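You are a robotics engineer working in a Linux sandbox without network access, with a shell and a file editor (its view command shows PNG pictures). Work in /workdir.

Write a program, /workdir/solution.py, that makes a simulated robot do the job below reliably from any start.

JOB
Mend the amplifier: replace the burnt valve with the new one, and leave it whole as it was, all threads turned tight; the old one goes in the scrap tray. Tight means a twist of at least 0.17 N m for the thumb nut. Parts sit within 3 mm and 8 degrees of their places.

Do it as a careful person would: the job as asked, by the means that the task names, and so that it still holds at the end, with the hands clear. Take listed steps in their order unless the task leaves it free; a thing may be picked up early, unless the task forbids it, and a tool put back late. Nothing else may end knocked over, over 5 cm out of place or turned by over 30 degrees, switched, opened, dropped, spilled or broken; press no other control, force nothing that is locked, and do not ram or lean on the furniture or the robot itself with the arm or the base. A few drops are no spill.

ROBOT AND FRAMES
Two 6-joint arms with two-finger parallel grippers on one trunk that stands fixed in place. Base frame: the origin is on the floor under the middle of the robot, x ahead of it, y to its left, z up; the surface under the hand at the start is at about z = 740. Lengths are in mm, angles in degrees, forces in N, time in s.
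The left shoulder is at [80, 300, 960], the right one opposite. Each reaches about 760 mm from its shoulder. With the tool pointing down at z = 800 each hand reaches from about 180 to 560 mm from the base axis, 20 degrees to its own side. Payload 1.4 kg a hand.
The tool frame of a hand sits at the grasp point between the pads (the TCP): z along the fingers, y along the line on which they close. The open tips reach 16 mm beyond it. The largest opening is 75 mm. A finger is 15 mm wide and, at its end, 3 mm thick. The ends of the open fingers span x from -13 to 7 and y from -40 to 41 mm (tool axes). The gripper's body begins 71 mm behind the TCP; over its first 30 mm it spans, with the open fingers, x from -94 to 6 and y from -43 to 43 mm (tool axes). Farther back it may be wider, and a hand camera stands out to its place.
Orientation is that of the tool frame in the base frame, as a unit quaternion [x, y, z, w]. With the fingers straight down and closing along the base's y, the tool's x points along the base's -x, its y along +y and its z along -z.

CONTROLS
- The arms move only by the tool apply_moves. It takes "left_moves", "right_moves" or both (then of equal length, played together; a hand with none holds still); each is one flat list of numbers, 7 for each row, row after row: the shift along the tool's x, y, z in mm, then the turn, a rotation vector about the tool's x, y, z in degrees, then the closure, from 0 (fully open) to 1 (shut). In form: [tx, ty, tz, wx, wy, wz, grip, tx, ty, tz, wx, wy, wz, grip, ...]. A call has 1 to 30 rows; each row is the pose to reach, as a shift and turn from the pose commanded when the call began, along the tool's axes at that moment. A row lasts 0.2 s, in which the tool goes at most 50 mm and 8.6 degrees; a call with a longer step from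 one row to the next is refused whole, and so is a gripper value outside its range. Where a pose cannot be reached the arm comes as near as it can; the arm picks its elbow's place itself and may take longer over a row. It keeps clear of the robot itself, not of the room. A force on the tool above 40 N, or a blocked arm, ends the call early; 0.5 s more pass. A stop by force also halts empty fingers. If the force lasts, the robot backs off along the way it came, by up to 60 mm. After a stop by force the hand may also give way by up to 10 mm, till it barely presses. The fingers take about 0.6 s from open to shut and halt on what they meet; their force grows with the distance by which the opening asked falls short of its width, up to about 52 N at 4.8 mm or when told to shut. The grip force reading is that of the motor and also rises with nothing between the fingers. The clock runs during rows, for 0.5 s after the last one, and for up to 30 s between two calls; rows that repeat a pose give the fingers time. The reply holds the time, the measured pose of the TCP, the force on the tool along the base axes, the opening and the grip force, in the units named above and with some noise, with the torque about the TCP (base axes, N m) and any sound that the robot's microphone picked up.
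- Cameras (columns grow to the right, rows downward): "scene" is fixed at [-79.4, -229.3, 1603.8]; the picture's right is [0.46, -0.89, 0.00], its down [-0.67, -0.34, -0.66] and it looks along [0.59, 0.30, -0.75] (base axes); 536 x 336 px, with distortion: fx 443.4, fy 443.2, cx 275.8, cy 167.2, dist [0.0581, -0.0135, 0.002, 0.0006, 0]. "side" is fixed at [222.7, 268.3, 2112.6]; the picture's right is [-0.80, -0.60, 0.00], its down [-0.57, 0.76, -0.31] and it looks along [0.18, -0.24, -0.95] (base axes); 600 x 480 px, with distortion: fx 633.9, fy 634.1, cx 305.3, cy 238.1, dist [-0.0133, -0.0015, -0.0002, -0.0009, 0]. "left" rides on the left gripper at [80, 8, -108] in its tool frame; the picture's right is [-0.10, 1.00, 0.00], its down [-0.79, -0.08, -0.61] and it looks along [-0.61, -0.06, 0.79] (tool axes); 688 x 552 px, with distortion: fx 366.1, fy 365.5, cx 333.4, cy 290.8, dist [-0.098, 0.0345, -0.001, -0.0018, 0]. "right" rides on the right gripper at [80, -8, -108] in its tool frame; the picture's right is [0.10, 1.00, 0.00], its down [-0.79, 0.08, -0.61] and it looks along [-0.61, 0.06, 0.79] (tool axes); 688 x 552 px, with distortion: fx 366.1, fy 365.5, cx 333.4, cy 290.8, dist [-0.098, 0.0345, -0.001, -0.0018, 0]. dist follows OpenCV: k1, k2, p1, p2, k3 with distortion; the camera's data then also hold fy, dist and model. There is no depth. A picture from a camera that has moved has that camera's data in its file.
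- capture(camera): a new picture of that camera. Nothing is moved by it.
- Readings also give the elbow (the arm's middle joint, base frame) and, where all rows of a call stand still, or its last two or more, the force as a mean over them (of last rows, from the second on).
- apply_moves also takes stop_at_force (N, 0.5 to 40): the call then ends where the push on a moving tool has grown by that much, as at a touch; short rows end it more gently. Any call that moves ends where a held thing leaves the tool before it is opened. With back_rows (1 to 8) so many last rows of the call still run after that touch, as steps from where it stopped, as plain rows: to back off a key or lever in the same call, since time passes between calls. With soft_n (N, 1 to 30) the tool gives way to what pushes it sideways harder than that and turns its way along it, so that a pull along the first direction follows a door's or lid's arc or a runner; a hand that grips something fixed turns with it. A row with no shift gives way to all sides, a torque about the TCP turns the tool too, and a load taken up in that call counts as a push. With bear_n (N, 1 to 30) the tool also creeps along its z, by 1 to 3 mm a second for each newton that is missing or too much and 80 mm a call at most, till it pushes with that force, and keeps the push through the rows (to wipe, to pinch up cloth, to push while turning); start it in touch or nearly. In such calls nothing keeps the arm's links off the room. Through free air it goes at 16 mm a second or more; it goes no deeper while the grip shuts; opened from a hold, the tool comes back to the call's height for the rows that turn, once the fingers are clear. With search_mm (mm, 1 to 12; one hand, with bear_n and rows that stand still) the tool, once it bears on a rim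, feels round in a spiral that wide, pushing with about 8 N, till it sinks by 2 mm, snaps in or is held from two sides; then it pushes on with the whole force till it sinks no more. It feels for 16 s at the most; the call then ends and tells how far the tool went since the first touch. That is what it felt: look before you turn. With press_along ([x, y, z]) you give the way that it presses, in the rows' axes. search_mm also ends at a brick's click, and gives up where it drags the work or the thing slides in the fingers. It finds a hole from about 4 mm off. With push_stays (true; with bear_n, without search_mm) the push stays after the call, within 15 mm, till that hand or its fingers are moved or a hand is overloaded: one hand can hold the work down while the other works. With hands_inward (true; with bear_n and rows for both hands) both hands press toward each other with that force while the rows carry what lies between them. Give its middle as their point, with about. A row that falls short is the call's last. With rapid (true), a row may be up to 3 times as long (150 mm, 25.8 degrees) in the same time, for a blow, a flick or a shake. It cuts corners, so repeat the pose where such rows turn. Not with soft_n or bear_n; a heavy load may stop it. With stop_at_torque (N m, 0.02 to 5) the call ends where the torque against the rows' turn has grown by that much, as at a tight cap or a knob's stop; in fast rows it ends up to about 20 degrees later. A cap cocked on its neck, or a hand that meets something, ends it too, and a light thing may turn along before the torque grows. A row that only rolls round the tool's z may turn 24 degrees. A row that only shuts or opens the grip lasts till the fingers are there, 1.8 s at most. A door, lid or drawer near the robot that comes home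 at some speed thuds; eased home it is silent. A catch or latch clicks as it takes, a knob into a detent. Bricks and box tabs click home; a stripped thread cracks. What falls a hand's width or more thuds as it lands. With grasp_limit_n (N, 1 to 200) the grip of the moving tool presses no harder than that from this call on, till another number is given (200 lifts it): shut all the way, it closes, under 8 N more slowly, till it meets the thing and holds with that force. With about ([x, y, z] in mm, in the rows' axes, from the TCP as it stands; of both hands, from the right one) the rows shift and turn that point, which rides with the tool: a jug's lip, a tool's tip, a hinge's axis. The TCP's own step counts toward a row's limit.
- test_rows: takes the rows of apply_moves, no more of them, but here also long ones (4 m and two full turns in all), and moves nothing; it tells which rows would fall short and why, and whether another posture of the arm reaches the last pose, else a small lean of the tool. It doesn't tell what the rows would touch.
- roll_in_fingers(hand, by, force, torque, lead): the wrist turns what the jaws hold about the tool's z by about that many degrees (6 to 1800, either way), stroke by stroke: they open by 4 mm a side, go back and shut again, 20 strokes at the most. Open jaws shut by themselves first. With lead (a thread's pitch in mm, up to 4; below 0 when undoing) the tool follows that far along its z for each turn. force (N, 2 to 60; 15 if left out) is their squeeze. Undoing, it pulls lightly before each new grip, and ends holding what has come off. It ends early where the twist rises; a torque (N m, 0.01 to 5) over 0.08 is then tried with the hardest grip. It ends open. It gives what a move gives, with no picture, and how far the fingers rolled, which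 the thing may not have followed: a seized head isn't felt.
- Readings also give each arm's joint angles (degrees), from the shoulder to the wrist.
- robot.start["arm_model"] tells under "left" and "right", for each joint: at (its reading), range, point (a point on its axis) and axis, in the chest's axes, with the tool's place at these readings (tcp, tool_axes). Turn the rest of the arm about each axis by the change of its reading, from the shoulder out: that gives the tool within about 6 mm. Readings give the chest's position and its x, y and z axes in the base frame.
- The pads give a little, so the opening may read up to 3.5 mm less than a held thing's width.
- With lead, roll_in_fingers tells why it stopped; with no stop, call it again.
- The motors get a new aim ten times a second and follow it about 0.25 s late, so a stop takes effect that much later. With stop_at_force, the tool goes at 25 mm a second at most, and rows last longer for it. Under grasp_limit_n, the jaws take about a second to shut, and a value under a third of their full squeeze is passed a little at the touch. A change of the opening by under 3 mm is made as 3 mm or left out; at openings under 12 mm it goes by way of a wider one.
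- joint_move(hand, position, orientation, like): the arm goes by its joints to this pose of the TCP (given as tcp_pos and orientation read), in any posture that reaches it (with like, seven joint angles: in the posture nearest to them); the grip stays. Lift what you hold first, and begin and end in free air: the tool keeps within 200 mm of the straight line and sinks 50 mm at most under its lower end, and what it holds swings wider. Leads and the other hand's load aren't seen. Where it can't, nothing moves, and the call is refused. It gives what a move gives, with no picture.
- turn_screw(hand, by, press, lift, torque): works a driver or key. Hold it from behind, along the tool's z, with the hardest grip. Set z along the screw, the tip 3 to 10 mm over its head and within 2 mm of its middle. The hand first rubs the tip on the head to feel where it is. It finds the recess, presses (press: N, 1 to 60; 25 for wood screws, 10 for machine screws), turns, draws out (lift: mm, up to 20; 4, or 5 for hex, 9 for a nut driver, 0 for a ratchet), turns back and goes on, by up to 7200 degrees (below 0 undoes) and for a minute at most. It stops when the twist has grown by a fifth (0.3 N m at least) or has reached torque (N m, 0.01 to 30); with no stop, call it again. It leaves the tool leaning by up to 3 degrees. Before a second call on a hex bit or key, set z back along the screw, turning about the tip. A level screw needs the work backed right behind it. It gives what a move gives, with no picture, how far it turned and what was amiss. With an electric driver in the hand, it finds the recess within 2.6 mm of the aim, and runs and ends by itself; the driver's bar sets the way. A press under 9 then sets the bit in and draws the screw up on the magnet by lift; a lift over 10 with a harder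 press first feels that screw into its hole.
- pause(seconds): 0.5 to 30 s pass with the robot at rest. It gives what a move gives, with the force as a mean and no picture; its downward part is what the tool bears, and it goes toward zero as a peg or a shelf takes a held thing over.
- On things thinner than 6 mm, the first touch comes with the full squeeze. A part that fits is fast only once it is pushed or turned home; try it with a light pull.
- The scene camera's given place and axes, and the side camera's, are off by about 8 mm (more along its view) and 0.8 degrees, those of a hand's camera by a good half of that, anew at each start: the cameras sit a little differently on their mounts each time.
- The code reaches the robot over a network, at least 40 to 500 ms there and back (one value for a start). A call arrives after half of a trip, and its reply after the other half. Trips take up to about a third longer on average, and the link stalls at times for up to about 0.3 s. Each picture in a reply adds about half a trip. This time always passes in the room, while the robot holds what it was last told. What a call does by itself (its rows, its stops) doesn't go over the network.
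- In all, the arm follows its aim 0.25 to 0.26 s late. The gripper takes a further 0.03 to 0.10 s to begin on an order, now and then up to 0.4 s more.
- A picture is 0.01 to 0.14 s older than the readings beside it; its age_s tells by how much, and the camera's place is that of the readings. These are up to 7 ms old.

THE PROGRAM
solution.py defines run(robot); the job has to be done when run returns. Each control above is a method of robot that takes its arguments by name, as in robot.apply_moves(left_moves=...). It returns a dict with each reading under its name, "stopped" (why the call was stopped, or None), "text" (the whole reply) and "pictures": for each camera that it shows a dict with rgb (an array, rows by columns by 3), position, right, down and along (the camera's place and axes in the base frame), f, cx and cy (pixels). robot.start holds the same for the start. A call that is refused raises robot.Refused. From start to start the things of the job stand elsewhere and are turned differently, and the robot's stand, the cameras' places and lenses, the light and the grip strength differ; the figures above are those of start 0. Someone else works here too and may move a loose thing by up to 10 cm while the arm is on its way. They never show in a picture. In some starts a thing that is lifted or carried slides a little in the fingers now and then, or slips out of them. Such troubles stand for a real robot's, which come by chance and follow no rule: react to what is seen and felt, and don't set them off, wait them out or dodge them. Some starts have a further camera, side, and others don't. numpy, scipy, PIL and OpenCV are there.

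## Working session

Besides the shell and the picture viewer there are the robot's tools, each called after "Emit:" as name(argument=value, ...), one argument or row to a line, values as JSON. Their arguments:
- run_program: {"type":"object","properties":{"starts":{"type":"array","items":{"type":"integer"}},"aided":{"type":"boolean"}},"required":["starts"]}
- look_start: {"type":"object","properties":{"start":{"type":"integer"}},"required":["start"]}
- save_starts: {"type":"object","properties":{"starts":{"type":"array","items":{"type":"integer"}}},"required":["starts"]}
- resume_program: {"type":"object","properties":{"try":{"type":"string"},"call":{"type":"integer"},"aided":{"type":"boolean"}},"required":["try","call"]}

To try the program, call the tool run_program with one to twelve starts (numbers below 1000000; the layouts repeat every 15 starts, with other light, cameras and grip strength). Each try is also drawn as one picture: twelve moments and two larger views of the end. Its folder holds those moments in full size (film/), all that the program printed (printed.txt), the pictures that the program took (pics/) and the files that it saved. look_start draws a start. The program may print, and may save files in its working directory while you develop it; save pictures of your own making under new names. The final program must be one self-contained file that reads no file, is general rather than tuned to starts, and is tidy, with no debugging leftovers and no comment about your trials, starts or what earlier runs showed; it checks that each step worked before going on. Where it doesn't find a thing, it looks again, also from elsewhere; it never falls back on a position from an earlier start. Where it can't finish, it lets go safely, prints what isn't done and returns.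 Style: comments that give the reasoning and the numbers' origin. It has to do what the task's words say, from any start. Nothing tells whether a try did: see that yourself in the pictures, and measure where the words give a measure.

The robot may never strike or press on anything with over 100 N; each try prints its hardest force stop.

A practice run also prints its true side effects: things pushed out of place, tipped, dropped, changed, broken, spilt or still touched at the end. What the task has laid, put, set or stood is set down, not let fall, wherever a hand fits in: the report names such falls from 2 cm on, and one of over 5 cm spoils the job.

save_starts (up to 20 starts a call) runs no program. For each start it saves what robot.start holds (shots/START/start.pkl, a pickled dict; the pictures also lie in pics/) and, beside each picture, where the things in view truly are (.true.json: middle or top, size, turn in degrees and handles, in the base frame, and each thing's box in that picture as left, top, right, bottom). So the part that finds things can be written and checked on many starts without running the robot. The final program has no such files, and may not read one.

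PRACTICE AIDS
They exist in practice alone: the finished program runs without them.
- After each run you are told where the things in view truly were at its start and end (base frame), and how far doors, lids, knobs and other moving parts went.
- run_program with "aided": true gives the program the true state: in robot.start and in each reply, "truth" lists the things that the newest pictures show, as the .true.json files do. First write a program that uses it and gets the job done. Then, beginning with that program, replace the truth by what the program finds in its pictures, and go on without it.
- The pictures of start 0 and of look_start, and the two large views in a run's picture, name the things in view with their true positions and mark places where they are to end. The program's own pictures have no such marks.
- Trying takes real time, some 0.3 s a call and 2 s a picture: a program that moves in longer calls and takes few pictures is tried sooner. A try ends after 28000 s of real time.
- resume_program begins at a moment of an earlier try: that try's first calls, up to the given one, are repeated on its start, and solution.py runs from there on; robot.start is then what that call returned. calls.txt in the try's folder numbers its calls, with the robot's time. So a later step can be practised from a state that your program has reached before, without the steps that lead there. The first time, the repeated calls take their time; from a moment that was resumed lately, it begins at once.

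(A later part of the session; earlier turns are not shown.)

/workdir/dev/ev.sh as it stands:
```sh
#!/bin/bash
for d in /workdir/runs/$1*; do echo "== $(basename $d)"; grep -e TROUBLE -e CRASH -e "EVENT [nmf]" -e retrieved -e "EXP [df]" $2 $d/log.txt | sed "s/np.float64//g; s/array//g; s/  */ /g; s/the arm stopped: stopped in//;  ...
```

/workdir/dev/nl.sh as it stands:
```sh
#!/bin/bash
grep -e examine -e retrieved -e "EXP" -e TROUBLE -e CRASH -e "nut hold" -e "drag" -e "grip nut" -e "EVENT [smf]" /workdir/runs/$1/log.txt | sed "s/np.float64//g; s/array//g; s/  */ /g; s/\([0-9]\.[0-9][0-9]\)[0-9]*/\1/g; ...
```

```bash
cd /workdir; grep -h "" /dev/null; for d in runs/0{30,31,32,33,36,37,38,39,43,46}_*; do n=$(grep -c "STEP" $d/log.txt); s=$(grep "TROUBLE.*held thing left" $d/log.txt | sed "s/.*one \['\([a-z_<>]*\)'.*/\1/" | tr '\n' ' '); e=$(grep -c "EVENT slide" $d/log.txt); m=$(grep "EVENT moved\|EVENT nut at" $d/log.txt | grep -c ""); echo -n "$(basename $d):$n/$e/$m $s| "; done; echo; W=165 dev/ev.sh 046
```

```text
030_start0:9/0/0 | 030_start12:13/0/0 | 030_start2:4/0/0 | 030_start4:9/0/0 | 030_start5:11/0/0 | 030_start9:8/0/0 | 031_start0:5/4/2 | 031_start1:10/14/2 | 031_start10:2/0/2 | 031_start11:5/26/2 | 031_start2:3/0/2 | 031_start3:6/1/2 | 031_start4:2/0/2 | 031_start5:2/0/2 | 031_start6:13/18/2 | 031_start7:5/0/2 | 031_start8:10/8/3 | 031_start9:2/0/2 | 032_start0:9/8/0 | 032_start1:9/13/0 remove_cage | 032_start11:9/15/2 | 032_start3:9/9/2 | 032_start7:9/12/0 | 032_start8:13/11/0 | 033_start11:1/0/0 | 036_start15:13/1/1 | 036_start16:13/3/0 | 036_start18:13/2/0 | 036_start19:7/0/0 remove_cage | 036_start22:7/1/0 remove_cage | 036_start26:11/16/1 replace_nut | 037_start13:0/0/0 | 037_start14:0/0/0 | 037_start19:0/0/0 | 037_start22:0/0/0 | 037_start26:0/0/0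 | 037_start27:0/0/0 | 038_start13:15/3/0 | 038_start14:15/4/2 replace_cage | 038_start19:15/2/1 stand_valve | 038_start22:15/1/2 replace_cage | 038_start26:15/14/0 | 038_start27:15/2/1 replace_cage | 039_start45:15/2/1 remove_nut | 039_start46:15/2/1 | 039_start47:15/7/1 remove_nut | 039_start48:9/0/1 | 039_start49:13/0/3 fit_valve | 039_start51:15/1/2 | 043_start47:15/2/1 | 043_start48:15/1/2 remove_nut remove_nut | 043_start65:15/1/0 | 043_start66:15/0/0 | 043_start68:15/3/0 | 043_start69:15/1/0 | 046_start75:13/3/0 | 046_start76:9/0/1 | 046_start79:15/1/2 | 046_start85:8/0/0 | 046_start86:10/7/1 | 046_start87:13/3/3 remove_nut | 
== 046_start75
[45 104s] EXP drops new valve [-101.48 -101.19 802.15]
[46 106s] EVENT fell new valve [415.3 -28.1 802. ] [424.3 -25.1 755. ] 92
[48 108s] EXP fell [(([-112., -96., 755.]), 92)]
[48 108s] TROUBLE dropped on purpose [stand_valve, pick_lying_valve, lay_out_valve, set_down, travel, travel, run_joints, _dropping_send]
[58 134s] retrieved new valve [-111.13 -95.23 756.39] off [-0.2 1.1 -1.4] z 755 tilt 92/90.1 yaw -36/56
[202 507s] retrieved nut [ -26.04 -110.42 750.5 ] off [0.7 0.5 0. ] z 747 tilt 0/0.0 yaw -24/0
[292 809s] retrieved nut [-165.19 -109.79 750.5 ] off [-0.2 -0.4 0. ] z 747 tilt 0/0.0 yaw -95/0
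[303 837s] EXP drops cage [-17.95 -40.29 999.36]
[304 838s] EVENT fell valve cage [ 398. -131. 979.] [ 316. -114.8 783. ] 87
[306 842s] EXP fell [(([ 29., -110., 783.]), 87)]
[306 842s] TROUBLE dropped on purpose [park_cage, carry_cage, line, follow, run_joints, _dropping_send]
[316 877s] retrieved cage [ 20.65 -140.99 824.06] off [ 14.8 -27.8 -21.1] z 783 tilt 87/4.2 yaw -147/-147
[380 1030s] EXP drops new valve [-138. 19.82 915.89]
[381 1031s] EVENT fell new valve [525.1 -89.4 913. ] [570.2 -62.6 765. ] 70
[383 1034s] EXP fell [(([-190., 33., 765.]), 70)]
[383 1034s] TROUBLE dropped on purpose [fit_valve, travel, travel, run_joints, _dropping_send]
[392 1068s] retrieved new valve [-190.33 32.27 768.19] off [-0.4 -0.8 -3.2] z 765 tilt 70/68.5 yaw -130/120
[504 1306s] TROUBLE no grip on a nut [<lambda>, park_nut, pick_fallen_nut]
[628 1646s] TROUBLE the nut is nowhere to be seen [regain, _marked_retrieve, retrieve]
[713 1866s] TROUBLE the nut is nowhere to be seen [regain, _marked_retrieve, retrieve]
[778 2034s] retrieved nut [ 4.16 68.89 856.64] off [-105.1 146.5 -111.1] z 748 tilt 5/135.0 yaw -24/95
[787 2056s] TROUBLE the fingers missed the nut [<lambda>, park_nut, pick_fallen_nut, pick]
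[864 2250s] TROUBLE no clear way for the arm [regain, _marked_retrieve, retrieve, <genexpr>, sightings, view_of, travel, travel, route, route]
[980 2574s] TROUBLE the nut is nowhere to be seen [regain, _marked_retrieve, retrieve]
[992 2600s] retrieved nut [ 2.66 72.21 843.28] off [-105.8 149.4 -93.5] z 748 tilt 5/60.0 yaw -24/-17
[1002 2621s] TROUBLE the fingers missed the cage [replace_cage, lower_cage, pick]
[1010 2645s] retrieved cage [ 39.86 -140. 822.22] off [ 26.7 -13. -20.5] z 783 tilt 87/6.4 yaw -147/-147
[1017 2660s] TROUBLE the cage is not where it should be [replace_cage, lower_cage, park_cage, pick, confirm]
[1026 2682s] retrieved cage [ 27.14 -117.37 749.99] off [ 5. -13.8 13.1] z 783 tilt 87/160.0 yaw -147/-145
[1028 2688s] TROUBLE no grip on the cage [replace_cage, lower_cage, park_cage, cage_hold]
[1034 2697s] TROUBLE no grip on the cage [replace_cage, lower_cage, park_cage, cage_hold]
[1040 2706s] TROUBLE no grip on the cage [replace_cage, lower_cage, park_cage, cage_hold]
[1046 2716s] TROUBLE no grip on the cage [replace_cage, lower_cage, park_cage, cage_hold]
== 046_start76
[209 479s] retrieved nut [-147.83 -110.67 750.5 ] off [ 0.7 -0.8 0. ] z 747 tilt 0/0.0 yaw -23/0
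[307 802s] retrieved nut [ -72.7 -110.94 750.5 ] off [ 1. -0.8 0. ] z 747 tilt 0/0.0 yaw -125/0
[348 900s] EXP drops burnt valve [-90.61 103.26 926.07]
[349 901s] EVENT fell burnt valve [ 567.8 -180.3 926. ] [ 635.9 -227.2 755. ] 92
[350 903s] EVENT moved burnt valve [ 635.9 -227.2 755. ] [ 624.8 -207.2 755. ] 113.0 118.0 since 349 hand [ 559. -158. 954.]
[351 904s] EXP fell [(([-111., 163., 755.]), 92)]
[351 904s] TROUBLE dropped on purpose [scrap_valve, set_down, travel, travel, run_joints, _dropping_send]
[365 949s] retrieved burnt valve [-115.48 164.72 754.85] off [-4.1 -2.2 0.1] z 755 tilt 92/90.7 yaw 118/-151
[367 954s] TROUBLE no grip on the burnt valve [scrap_valve, fetch]
[378 983s] retrieved burnt valve [-116.34 165.51 754.99] off [-5.3 -2.2 0. ] z 755 tilt 92/90.7 yaw 118/-154
[380 988s] TROUBLE no grip on the burnt valve [scrap_valve, fetch]
[392 1018s] retrieved burnt valve [-116.19 165.03 754.75] off [-4.8 -2.5 0.2] z 755 tilt 92/90.5 yaw 118/-156
[394 1022s] TROUBLE no grip on the burnt valve [scrap_valve, fetch]
[407 1058s] retrieved burnt valve [-112.96 163.62 757.46] off [-1.6 -1.2 -2.5] z 755 tilt 92/89.4 yaw 118/26
[409 1063s] TROUBLE no grip on the burnt valve [scrap_valve, fetch]
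[421 1092s] retrieved burnt valve [-116.33 165.15 753.75] off [-5. -2.5 1.2] z 755 tilt 92/90.4 yaw 118/-148
[423 1096s] TROUBLE no grip on the burnt valve [scrap_valve, fetch]
== 046_start79
[66 143s] EXP drops new valve [-158.28 -106.05 834.36]
[67 144s] EVENT fell new valve [369.6 391.7 834. ] [388.7 374.8 755. ] 92
[68 146s] EVENT moved new valve [388.7 374.8 755. ] [383.7 373.8 755. ] 12.0 9.0 since 67 hand [373. 368. 848.]
[69 147s] EXP fell [(([-141., -92., 755.]), 92)]
[69 147s] TROUBLE dropped on purpose [stand_valve, travel, travel, run_joints, _dropping_send]
[79 172s] retrieved new valve [-141.58 -91.99 755.53] off [-0. -0.6 -0.5] z 755 tilt 92/90.4 yaw 9/108
[211 516s] retrieved nut [194.59 -52.13 750.5 ] off [1.1 0.6 0. ] z 747 tilt 0/0.0 yaw -84/0
[290 768s] retrieved nut [-222.75 -112.73 750.5 ] off [-0.3 -0.8 0. ] z 747 tilt 0/0.0 yaw -118/0
[329 855s] EXP drops burnt valve [ -0.62 22.37 899.9 ]
[330 856s] EVENT fell burnt valve [498.7 234.6 900. ] [405.7 232. 782. ] 144
[331 858s] EVENT moved burnt valve [405.7 232. 782. ] [369.3 285.7 755. ] -73.0 153.0 since 330 hand [493. 233. 932.]
[332 859s] EXP fell [(([ -53., -107., 755.]), 93)]
[332 859s] TROUBLE dropped on purpose [scrap_valve, set_down, travel, travel, run_joints, _dropping_send]
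[347 916s] retrieved burnt valve [ -50.43 -108.79 755.22] off [ 1.8 2.6 -0.2] z 755 tilt 93/93.4 yaw 153/75
[424 1092s] EXP drops cage [ 0.2 -5.33 945.43]
[425 1093s] EVENT fell valve cage [470.7 232.4 926. ] [477.7 232.5 877. ] 7
[427 1096s] EXP fell [(([ 0., 1., 877.]), 6)]
[427 1096s] TROUBLE dropped on purpose [replace_cage, lower_cage, line, follow, run_joints, _dropping_send]
[437 1120s] retrieved cage [ 0.69 3.09 895.91] off [-0.1 0.3 0.6] z 877 tilt 6/5.4 yaw -90/-89
== 046_start85
[173 417s] retrieved nut [ -9.53 -110.65 750.5 ] off [ 1.5 0. -0. ] z 747 tilt 0/0.0 yaw -25/0
[270 724s] retrieved nut [-119.69 -110.25 750.5 ] off [ 0.3 -0.6 -0. ] z 747 tilt 0/0.0 yaw -113/0
[280 746s] EXP drops cage [ -6.45 -20.2 998.18]
[281 748s] EVENT fell valve cage [ 413.8 -148. 978. ] [ 418.8 -152. 869. ] 24
[283 750s] EXP fell [(([ -6., -14., 869.]), 24)]
[283 750s] TROUBLE dropped on purpose [park_cage, carry_cage, line, follow, run_joints, _dropping_send]
[323 878s] TROUBLE the cage is nowhere to be seen [regain, _marked_retrieve, retrieve]
[362 1030s] TROUBLE the cage is nowhere to be seen [regain, _marked_retrieve, retrieve]
[403 1186s] TROUBLE the cage is nowhere to be seen [regain, _marked_retrieve, retrieve]
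[450 1365s] TROUBLE the cage is nowhere to be seen [regain, _marked_retrieve, retrieve]
[462 1406s] retrieved cage [-33.51 8.98 823.95] off [-30.9 -9. 26.5] z 869 tilt 24/158.2 yaw -135/-133
[464 1410s] TROUBLE no grip on the cage [park_cage, cage_hold]
== 046_start86
[200 524s] retrieved nut [ -71.96 -110.31 750.5 ] off [-0.9 -1.9 -0. ] z 747 tilt 0/0.0 yaw -22/0
[318 882s] retrieved nut [-207.56 -109.64 750.5 ] off [-2.2 -2.3 -0. ] z 747 tilt 0/0.0 yaw -173/0
[357 974s] EXP drops burnt valve [ -5.72 3.65 1050.33]
[358 975s] EVENT fell burnt valve [ 406.6 -164.1 1051. ] [ 438.5 -155.9 827. ] 60
[360 978s] EXP fell [(([-35., 20., 827.]), 60)]
[360 978s] TROUBLE dropped on purpose [scrap_valve, set_down, travel, travel, run_joints, _dropping_send]
[372 1028s] retrieved burnt valve [-38. 17.18 832.94] off [ 0. -3.7 -5.9] z 827 tilt 60/63.1 yaw -109/37
[414 1132s] EXP drops new valve [-155.58 -42.76 841.74]
[415 1134s] EVENT fell new valve [477.8 -27.7 839. ] [579.8 -18.2 786. ] 163
[416 1135s] EVENT moved new valve [579.8 -18.2 786. ] [609.6 13. 755. ] 15.0 -29.0 since 415 hand [478. -28. 876.]
[417 1137s] EXP fell [(([-276., 23., 755.]), 93)]
[417 1137s] TROUBLE dropped on purpose [fit_valve, travel, travel, run_joints, _dropping_send]
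[428 1164s] retrieved new valve [-278.24 22.53 757.26] off [-1.7 -1.8 -2.3] z 755 tilt 93/90.6 yaw -29/54
[524 1372s] TROUBLE the new valve cant be upended [fit_valve, stand_valve, pick_lying_valve]
[614 1558s] TROUBLE the new valve cant be upended [fit_valve, stand_valve, pick_lying_valve]
[705 1745s] TROUBLE the new valve cant be upended [fit_valve, stand_valve, pick_lying_valve]
[797 1937s] TROUBLE the new valve cant be upended [fit_valve, stand_valve, pick_lying_valve]
[887 2124s] TROUBLE the new valve cant be upended [fit_valve, stand_valve, pick_lying_valve]
== 046_start87
[158 460s] retrieved nut [162.32 -98.53 750.5 ] off [1.5 0.3 0. ] z 747 tilt 0/0.0 yaw 157/0
[221 694s] EVENT nut at [ 50.2 389.4 40. ] tilt 125
[221 694s] TROUBLE  row 8 (left hand): the held thing left the tool [remove_nut, park_nut, put_down, set_down, carry_nut, travel, travel, run_joints, _dropping_send,
[222 696s] EVENT nut at [119.9 537.1 11. ] tilt 90
[272 828s] retrieved nut [ 5.95 70.96 847.77] off [-164.6 -159.3 -98.3] z 747 tilt 0/45.0 yaw 157/-42
[282 854s] TROUBLE the fingers are empty [remove_nut, park_nut, pick_fallen_nut, rise, line, follow, run_joints, _dropping_send, send]
[368 1097s] TROUBLE the nut is nowhere to be seen [regain, _marked_retrieve, retrieve]
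[382 1126s] retrieved nut [ 4.03 72. 844.38] off [-167.7 -158.7 -100.8] z 747 tilt 0/165.0 yaw 157/-77
[391 1153s] TROUBLE the fingers missed the nut [remove_nut, park_nut, pick_fallen_nut, pick]
[476 1406s] TROUBLE the nut is nowhere to be seen [regain, _marked_retrieve, retrieve]
[488 1434s] retrieved nut [ 3.83 71.29 843.81] off [-167.7 -158.2 -99.8] z 747 tilt 0/150.0 yaw 157/-60
[501 1467s] EXP drops cage [ -27.53 -152.39 991.42]
[502 1468s] EVENT fell valve cage [264. 209.4 971. ] [300.7 231.8 771. ] 90
[504 1472s] EXP fell [(([ -49., -116., 771.]), 90)]
[504 1472s] TROUBLE dropped on purpose [park_cage, line, follow, run_joints, _dropping_send]
[514 1496s] retrieved cage [ -53.68 -146.74 815.74] off [ 30.6 -4.8 -24.7] z 771 tilt 90/1.1 yaw -106/-105
[559 1602s] EXP drops new valve [-22.95 -40.12 931.9 ]
[560 1604s] EVENT fell new valve [378. 207.5 927. ] [342.4 161.2 778. ] 134
[562 1608s] EXP fell [(([ 22., -76., 778.]), 135)]
[562 1608s] TROUBLE dropped on purpose [fit_valve, travel, travel, run_joints, _dropping_send]
[572 1657s] retrieved new valve [ 28.04 -74.24 780.62] off [-1.8 6. -2.6] z 778 tilt 135/120.1 yaw 51/93
[668 1854s] TROUBLE the fingers missed the nut [<lambda>, park_nut, pick_fallen_nut, pick]
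[752 2094s] TROUBLE the nut is nowhere to be seen [regain, _marked_retrieve, retrieve]
[781 2167s] retrieved nut [ 3.75 72.26 843.65] off [-168. -159. -100.] z 747 tilt 0/165.0 yaw 157/-77
[791 2191s] TROUBLE the fingers missed the nut [<lambda>, park_nut, pick_fallen_nut, pick]
[853 2363s] EVENT moved valve cage [297.7 233.7 771. ] [299.6 242.8 771. ] -107.0 -106.0 since 851 hand [320. 119. 813.]
[880 2436s] TROUBLE the nut is nowhere to be seen [regain, _marked_retrieve, retrieve]
[898 2471s] TROUBLE the fingers missed the cage [replace_cage, lower_cage, pick]
[949 2654s] TROUBLE the cage is nowhere to be seen [regain, _marked_retrieve, retrieve]
[995 2805s] TROUBLE the cage is nowhere to be seen [regain, _marked_retrieve, retrieve]
[1042 2957s] TROUBLE the cage is nowhere to be seen [regain, _marked_retrieve, retrieve]
[1097 3157s] TROUBLE the cage is nowhere to be seen [regain, _marked_retrieve, retrieve]
[1147 3326s] TROUBLE the cage is nowhere to be seen [regain, _marked_retrieve, retrieve]
```

```bash
cd /workdir; for d in runs/0{32,36,38,39,43,46}_*; do grep -B6 -A14 "TROUBLE.*held thing left" $d/log.txt | grep -e "EVENT fell" -e "EVENT nut" -e "held thing left.*\['" -e retrieved | grep -v TEXT | sed "s/the arm stopped: stopped in//; s/(.* hand): the held.*one//; s/'//g; s/, run_joints.*//; s/  */ /g; s/^/$(basename $d) /" | cut -c1-170; done
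```

```text
032_start1 [277 733s] EVENT fell valve cage [329.4 -6.7 981. ] [323.4 -11.7 804. ] 0
032_start1 [277 733s] TROUBLE row 11 [remove_cage, line, follow
036_start19 [239 635s] TROUBLE row 7 [remove_cage, carry_cage, line, follow
036_start22 [264 666s] TROUBLE row 6 [remove_cage, carry_cage, line, follow
036_start26 [727 1366s] EVENT nut at [ 427.5 -201.9 805. ] tilt 18
036_start26 [727 1366s] TROUBLE row 5 [replace_nut, start_nut, travel, travel
038_start14 [375 924s] TROUBLE row 7 [replace_cage, lower_cage, carry_cage, line, follow
038_start19 [69 150s] TROUBLE row 6 [stand_valve, pick_lying_valve, rise, line, follow
038_start22 [358 822s] TROUBLE row 6 [replace_cage, lower_cage, carry_cage, line, follow
038_start27 [673 1399s] TROUBLE row 5 [replace_cage, lower_cage, carry_cage, line, follow
039_start45 [157 374s] EVENT nut at [ 152.3 -158. 752. ] tilt 90
039_start45 [157 374s] TROUBLE row 8 [remove_nut, park_nut, put_down, set_down, travel, travel
039_start47 [127 348s] EVENT nut at [ 486.3 -110.1 751. ] tilt 90
039_start47 [127 348s] TROUBLE row 6 [remove_nut, park_nut, put_down, set_down, travel, travel
039_start49 [366 871s] EVENT fell new valve [275. 490. 784.] [338.1 481.4 755. ] 92
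039_start49 [366 871s] TROUBLE row 5 [fit_valve, stand_valve, travel, travel
043_start48 [169 474s] TROUBLE row 12 [remove_nut, park_nut, put_down, set_down, carry_nut, travel, travel
043_start48 [182 499s] retrieved nut [201.59 -44.26 750.5 ] off [0.3 0.6 0. ] z 747 tilt 0/0.0 yaw -89/0
043_start48 [249 710s] EVENT nut at [394.4 181.2 752. ] tilt 90
043_start48 [249 710s] TROUBLE row 7 [remove_nut, park_nut, put_down, set_down, carry_nut, travel, travel
043_start48 [263 736s] retrieved nut [-60.49 -70.82 751.85] off [ 1.2 -0.4 -0.9] z 751 tilt 90/90.0 yaw 31/117
043_start48 [281 772s] EVENT nut at [367.2 167.6 747. ] tilt 0
046_start87 [221 694s] EVENT nut at [ 50.2 389.4 40. ] tilt 125
046_start87 [221 694s] TROUBLE row 8 [remove_nut, park_nut, put_down, set_down, carry_nut, travel, travel
046_start87 [222 696s] EVENT nut at [119.9 537.1 11. ] tilt 90
```

```bash
cd /workdir; awk -F'[][ ]' '$2>=428 && $2<=525' runs/046_start86/log.txt | grep -v -e settle -e weigh | sed "s/np.float64//g; s/array//g; s/  */ /g" | cut -c1-170 | head -60; ls runs/046_start86/state_c4[2-9]*
```

```text
[428 1164s] retrieved new valve [-278.24 22.53 757.26] off [-1.7 -1.8 -2.3] z 755 tilt 93/90.6 yaw -29/54
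[430 1168s] spot new valve (([-277.35, 24.26]), 8, (0.33))
[430 1168s] hold new valve -9.0 False
[432 1173s] hold new valve -0.45 (([-9.63, -5.56, 17.73]), ([ 0.75, 0.43, -0.5 ]))
[436 1180s] match new valve (0.37, 81, ([-0.14, 2.69, 1.03, 0.04, -0.03, -0.32]), 4.1)
[441 1191s] grip new valve 30.6
[443 1194s] match new valve (0.6, 77, ([ 0.28, 2.17, 1.72, 1.04, -0.8 , 0.91]), 3.5)
[443 1194s] truth off [-5.4 -2.4 -3.4] z 777 tilt 93/91.5 yaw -29/53
[444 1202s] EVENT slide new valve [-3.9 -1.7 3.4] z 808.0 tilt 93 96
[446 1214s] EVENT slide new valve [-2.8 -1.2 -0.7] z 788.0 tilt 100 94
[447 1214s] match new valve (0.35, 52, ([-0.46, -0.42, 1.69, 4.81, -2.56, -0.1 ]), 3.1)
[447 1214s] truth off [0.7 3.2 0.6] z 789 tilt 94/91.6 yaw 124/148
[452 1224s] lower [-3.69 -2.99 -3.07 -0.63 0.77 -0.06] [-1.2, -0.9, 9.8] off [1.9 3.4 2.3] z 755 tilt 91/90.5 yaw 141/150
[457 1233s] spot new valve (([ 40.58, -122.31]), 15, (0.32))
[457 1233s] hold new valve -0.93 (([-4.15, 0.88, 49.07]), ([ 0.69, -0.15, -0.71]))
[459 1237s] hold new valve 0.09 (([-6.83, 0. , 34.62]), ([ 0.94, -0. , -0.34]))
[463 1249s] match new valve (0.29, 66, ([ 2. , 0.66, 0.23, -0.02, 0.01, 0.01]), 3.1)
[468 1259s] grip new valve 27.7
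[470 1261s] match new valve (0.45, 45, ([ 0.72, 1.72, -1.09, 0.22, -0.1 , 0.14]), 0.8)
[470 1261s] truth off [-1. -0.6 -0.6] z 786 tilt 92/91.9 yaw 139/53
[473 1266s] match new valve (0.44, 44, ([-0.09, 1.96, -1.28, 0.79, -0.07, 0.02]), 1.0)
[473 1266s] truth off [-1.5 -1.7 -0.8] z 786 tilt 92/91.3 yaw 162/73
[476 1272s] lower [-3.84 -2.12 -1.23 -0.48 0.9 0.1 ] [-1.0, -0.3, 9.1] off [-0.8 -1.2 0.6] z 755 tilt 91/90.8 yaw 165/127
[481 1280s] spot new valve (([ 84.43, -122.12]), 36, (0.37))
[481 1280s] hold new valve -9.0 False
[483 1285s] hold new valve 0.06 (([-8., 0., 32.]), ([ 1., -0., -0.]))
[486 1298s] match new valve (0.24, 58, ([ 0.58, 0.21, -0.09, -0.02, 0. , -0.18]), 1.0)
[489 1304s] grip new valve 28.8
[491 1306s] match new valve (0.48, 58, ([-0.2 , -0.59, 1.79, -1.63, 0.26, 0.1 ]), 1.1)
[491 1306s] truth off [-1.1 -0.4 -0.2] z 785 tilt 92/91.7 yaw 160/69
[494 1310s] match new valve (0.5, 59, ([ 1.29, 1.65, -0.85, -0.25, 0.38, -0.14]), 1.5)
[494 1310s] truth off [ 0.9 -0.7 0.5] z 786 tilt 92/91.6 yaw 122/38
[497 1317s] lower [-2.38 -1.39 -1.27 -0.37 0.41 -0.05] [0.3, -1.0, 8.3] off [ 0.5 -0.9 0.7] z 755 tilt 90/90.8 yaw 128/41
[502 1324s] spot new valve (([ 62.95, -99.61]), -4, (0.38))
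[502 1324s] hold new valve -9.0 False
[504 1331s] hold new valve 0.19 (([-8., 0., 32.]), ([ 1., -0., -0.]))
[508 1346s] match new valve (0.23, 56, ([ 0.89, 0.23, -0.14, -0.02, 0.02, 1.5 ]), 1.6)
[512 1353s] grip new valve 30.6
[514 1355s] match new valve (0.24, 39, ([-1.58, -0.11, 0.81, -1.61, 1.91, -0.59]), 3.2)
[514 1355s] truth off [-1.5 -0.6 -1.1] z 785 tilt 92/91.4 yaw 120/42
[517 1360s] match new valve (0.28, 43, ([-0.32, -0.05, -0.76, -0.72, 0.16, -0.39]), 1.4)
[517 1360s] truth off [-1.3 -3.1 -0.3] z 786 tilt 92/91.5 yaw 158/82
[521 1368s] lower [-1.78 -1.64 -1.08 -0.34 0.43 0.05] [0.3, 1.2, 9.0] off [-1.8 -2.4 0.6] z 755 tilt 91/91.0 yaw 161/101
[524 1372s] TROUBLE the new valve can't be upended ['fit_valve', 'stand_valve', 'pick_lying_valve']
runs/046_start86/state_c424.pkl
runs/046_start86/state_c427.pkl
runs/046_start86/state_c429.pkl
runs/046_start86/state_c431.pkl
runs/046_start86/state_c435.pkl
runs/046_start86/state_c44.pkl
runs/046_start86/state_c442.pkl
runs/046_start86/state_c446.pkl
runs/046_start86/state_c456.pkl
runs/046_start86/state_c458.pkl
runs/046_start86/state_c46.pkl
runs/046_start86/state_c462.pkl
runs/046_start86/state_c469.pkl
runs/046_start86/state_c472.pkl
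runs/046_start86/state_c48.pkl
runs/046_start86/state_c480.pkl
runs/046_start86/state_c482.pkl
runs/046_start86/state_c485.pkl
runs/046_start86/state_c490.pkl
runs/046_start86/state_c493.pkl
```

```bash
cd /workdir; ls; wc -l src/*.py; ls dev
```

```text
build.py
data
dev
off
pics
runs
shots
solution.py
src
src_ctx10
src_ctx9
start0
v
   181 src/10_geometry.py
   313 src/20_vision.py
   362 src/30_arm.py
   149 src/40_parts.py
   672 src/50_job.py
   216 src/52_fallen.py
   251 src/55_valves.py
   306 src/60_nuts.py
   105 src/80_steps.py
     6 src/90_run.py
  2561 total
004_start0.pkl
004_start2.pkl
004_start3.pkl
__pycache__
ba.py
base.py
bf.py
bg.py
bh.py
bl.py
body.pkl
body.py
cl.py
col.py
crop.py
ds.py
e1.py
e2.py
e3.py
e4.py
ed.py
eq.py
err.py
es.py
et.py
ev.py
ev.sh
exp.txt
exp1.py
exp2.py
f1.py
fa.py
g7.py
hi.py
kin0.py
lay.py
lg.sh
lint.py
m1.py
m2.py
m3.py
m4.py
m5.py
mc.py
meas.py
model0.py
mont.py
mv.py
nl.sh
nutdata.py
old_60.py
ortho.py
p1.py
p2.py
p3.py
p4.py
pic.py
pics.py
pk.py
plot.py
poses3.pkl
poses3b.pkl
q1.py
s1.py
s2.py
sol.py
src_ctx7
st.py
summ.py
t.py
t1.py
t10.py
t11.py
t12.py
t13.py
t14.py
t2.py
t3.py
t4.py
t5.py
t6.py
t7.py
t8.py
t9.py
t_c1.py
t_n9.py
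track.py
vis.py
wrap.py
zz.py
```

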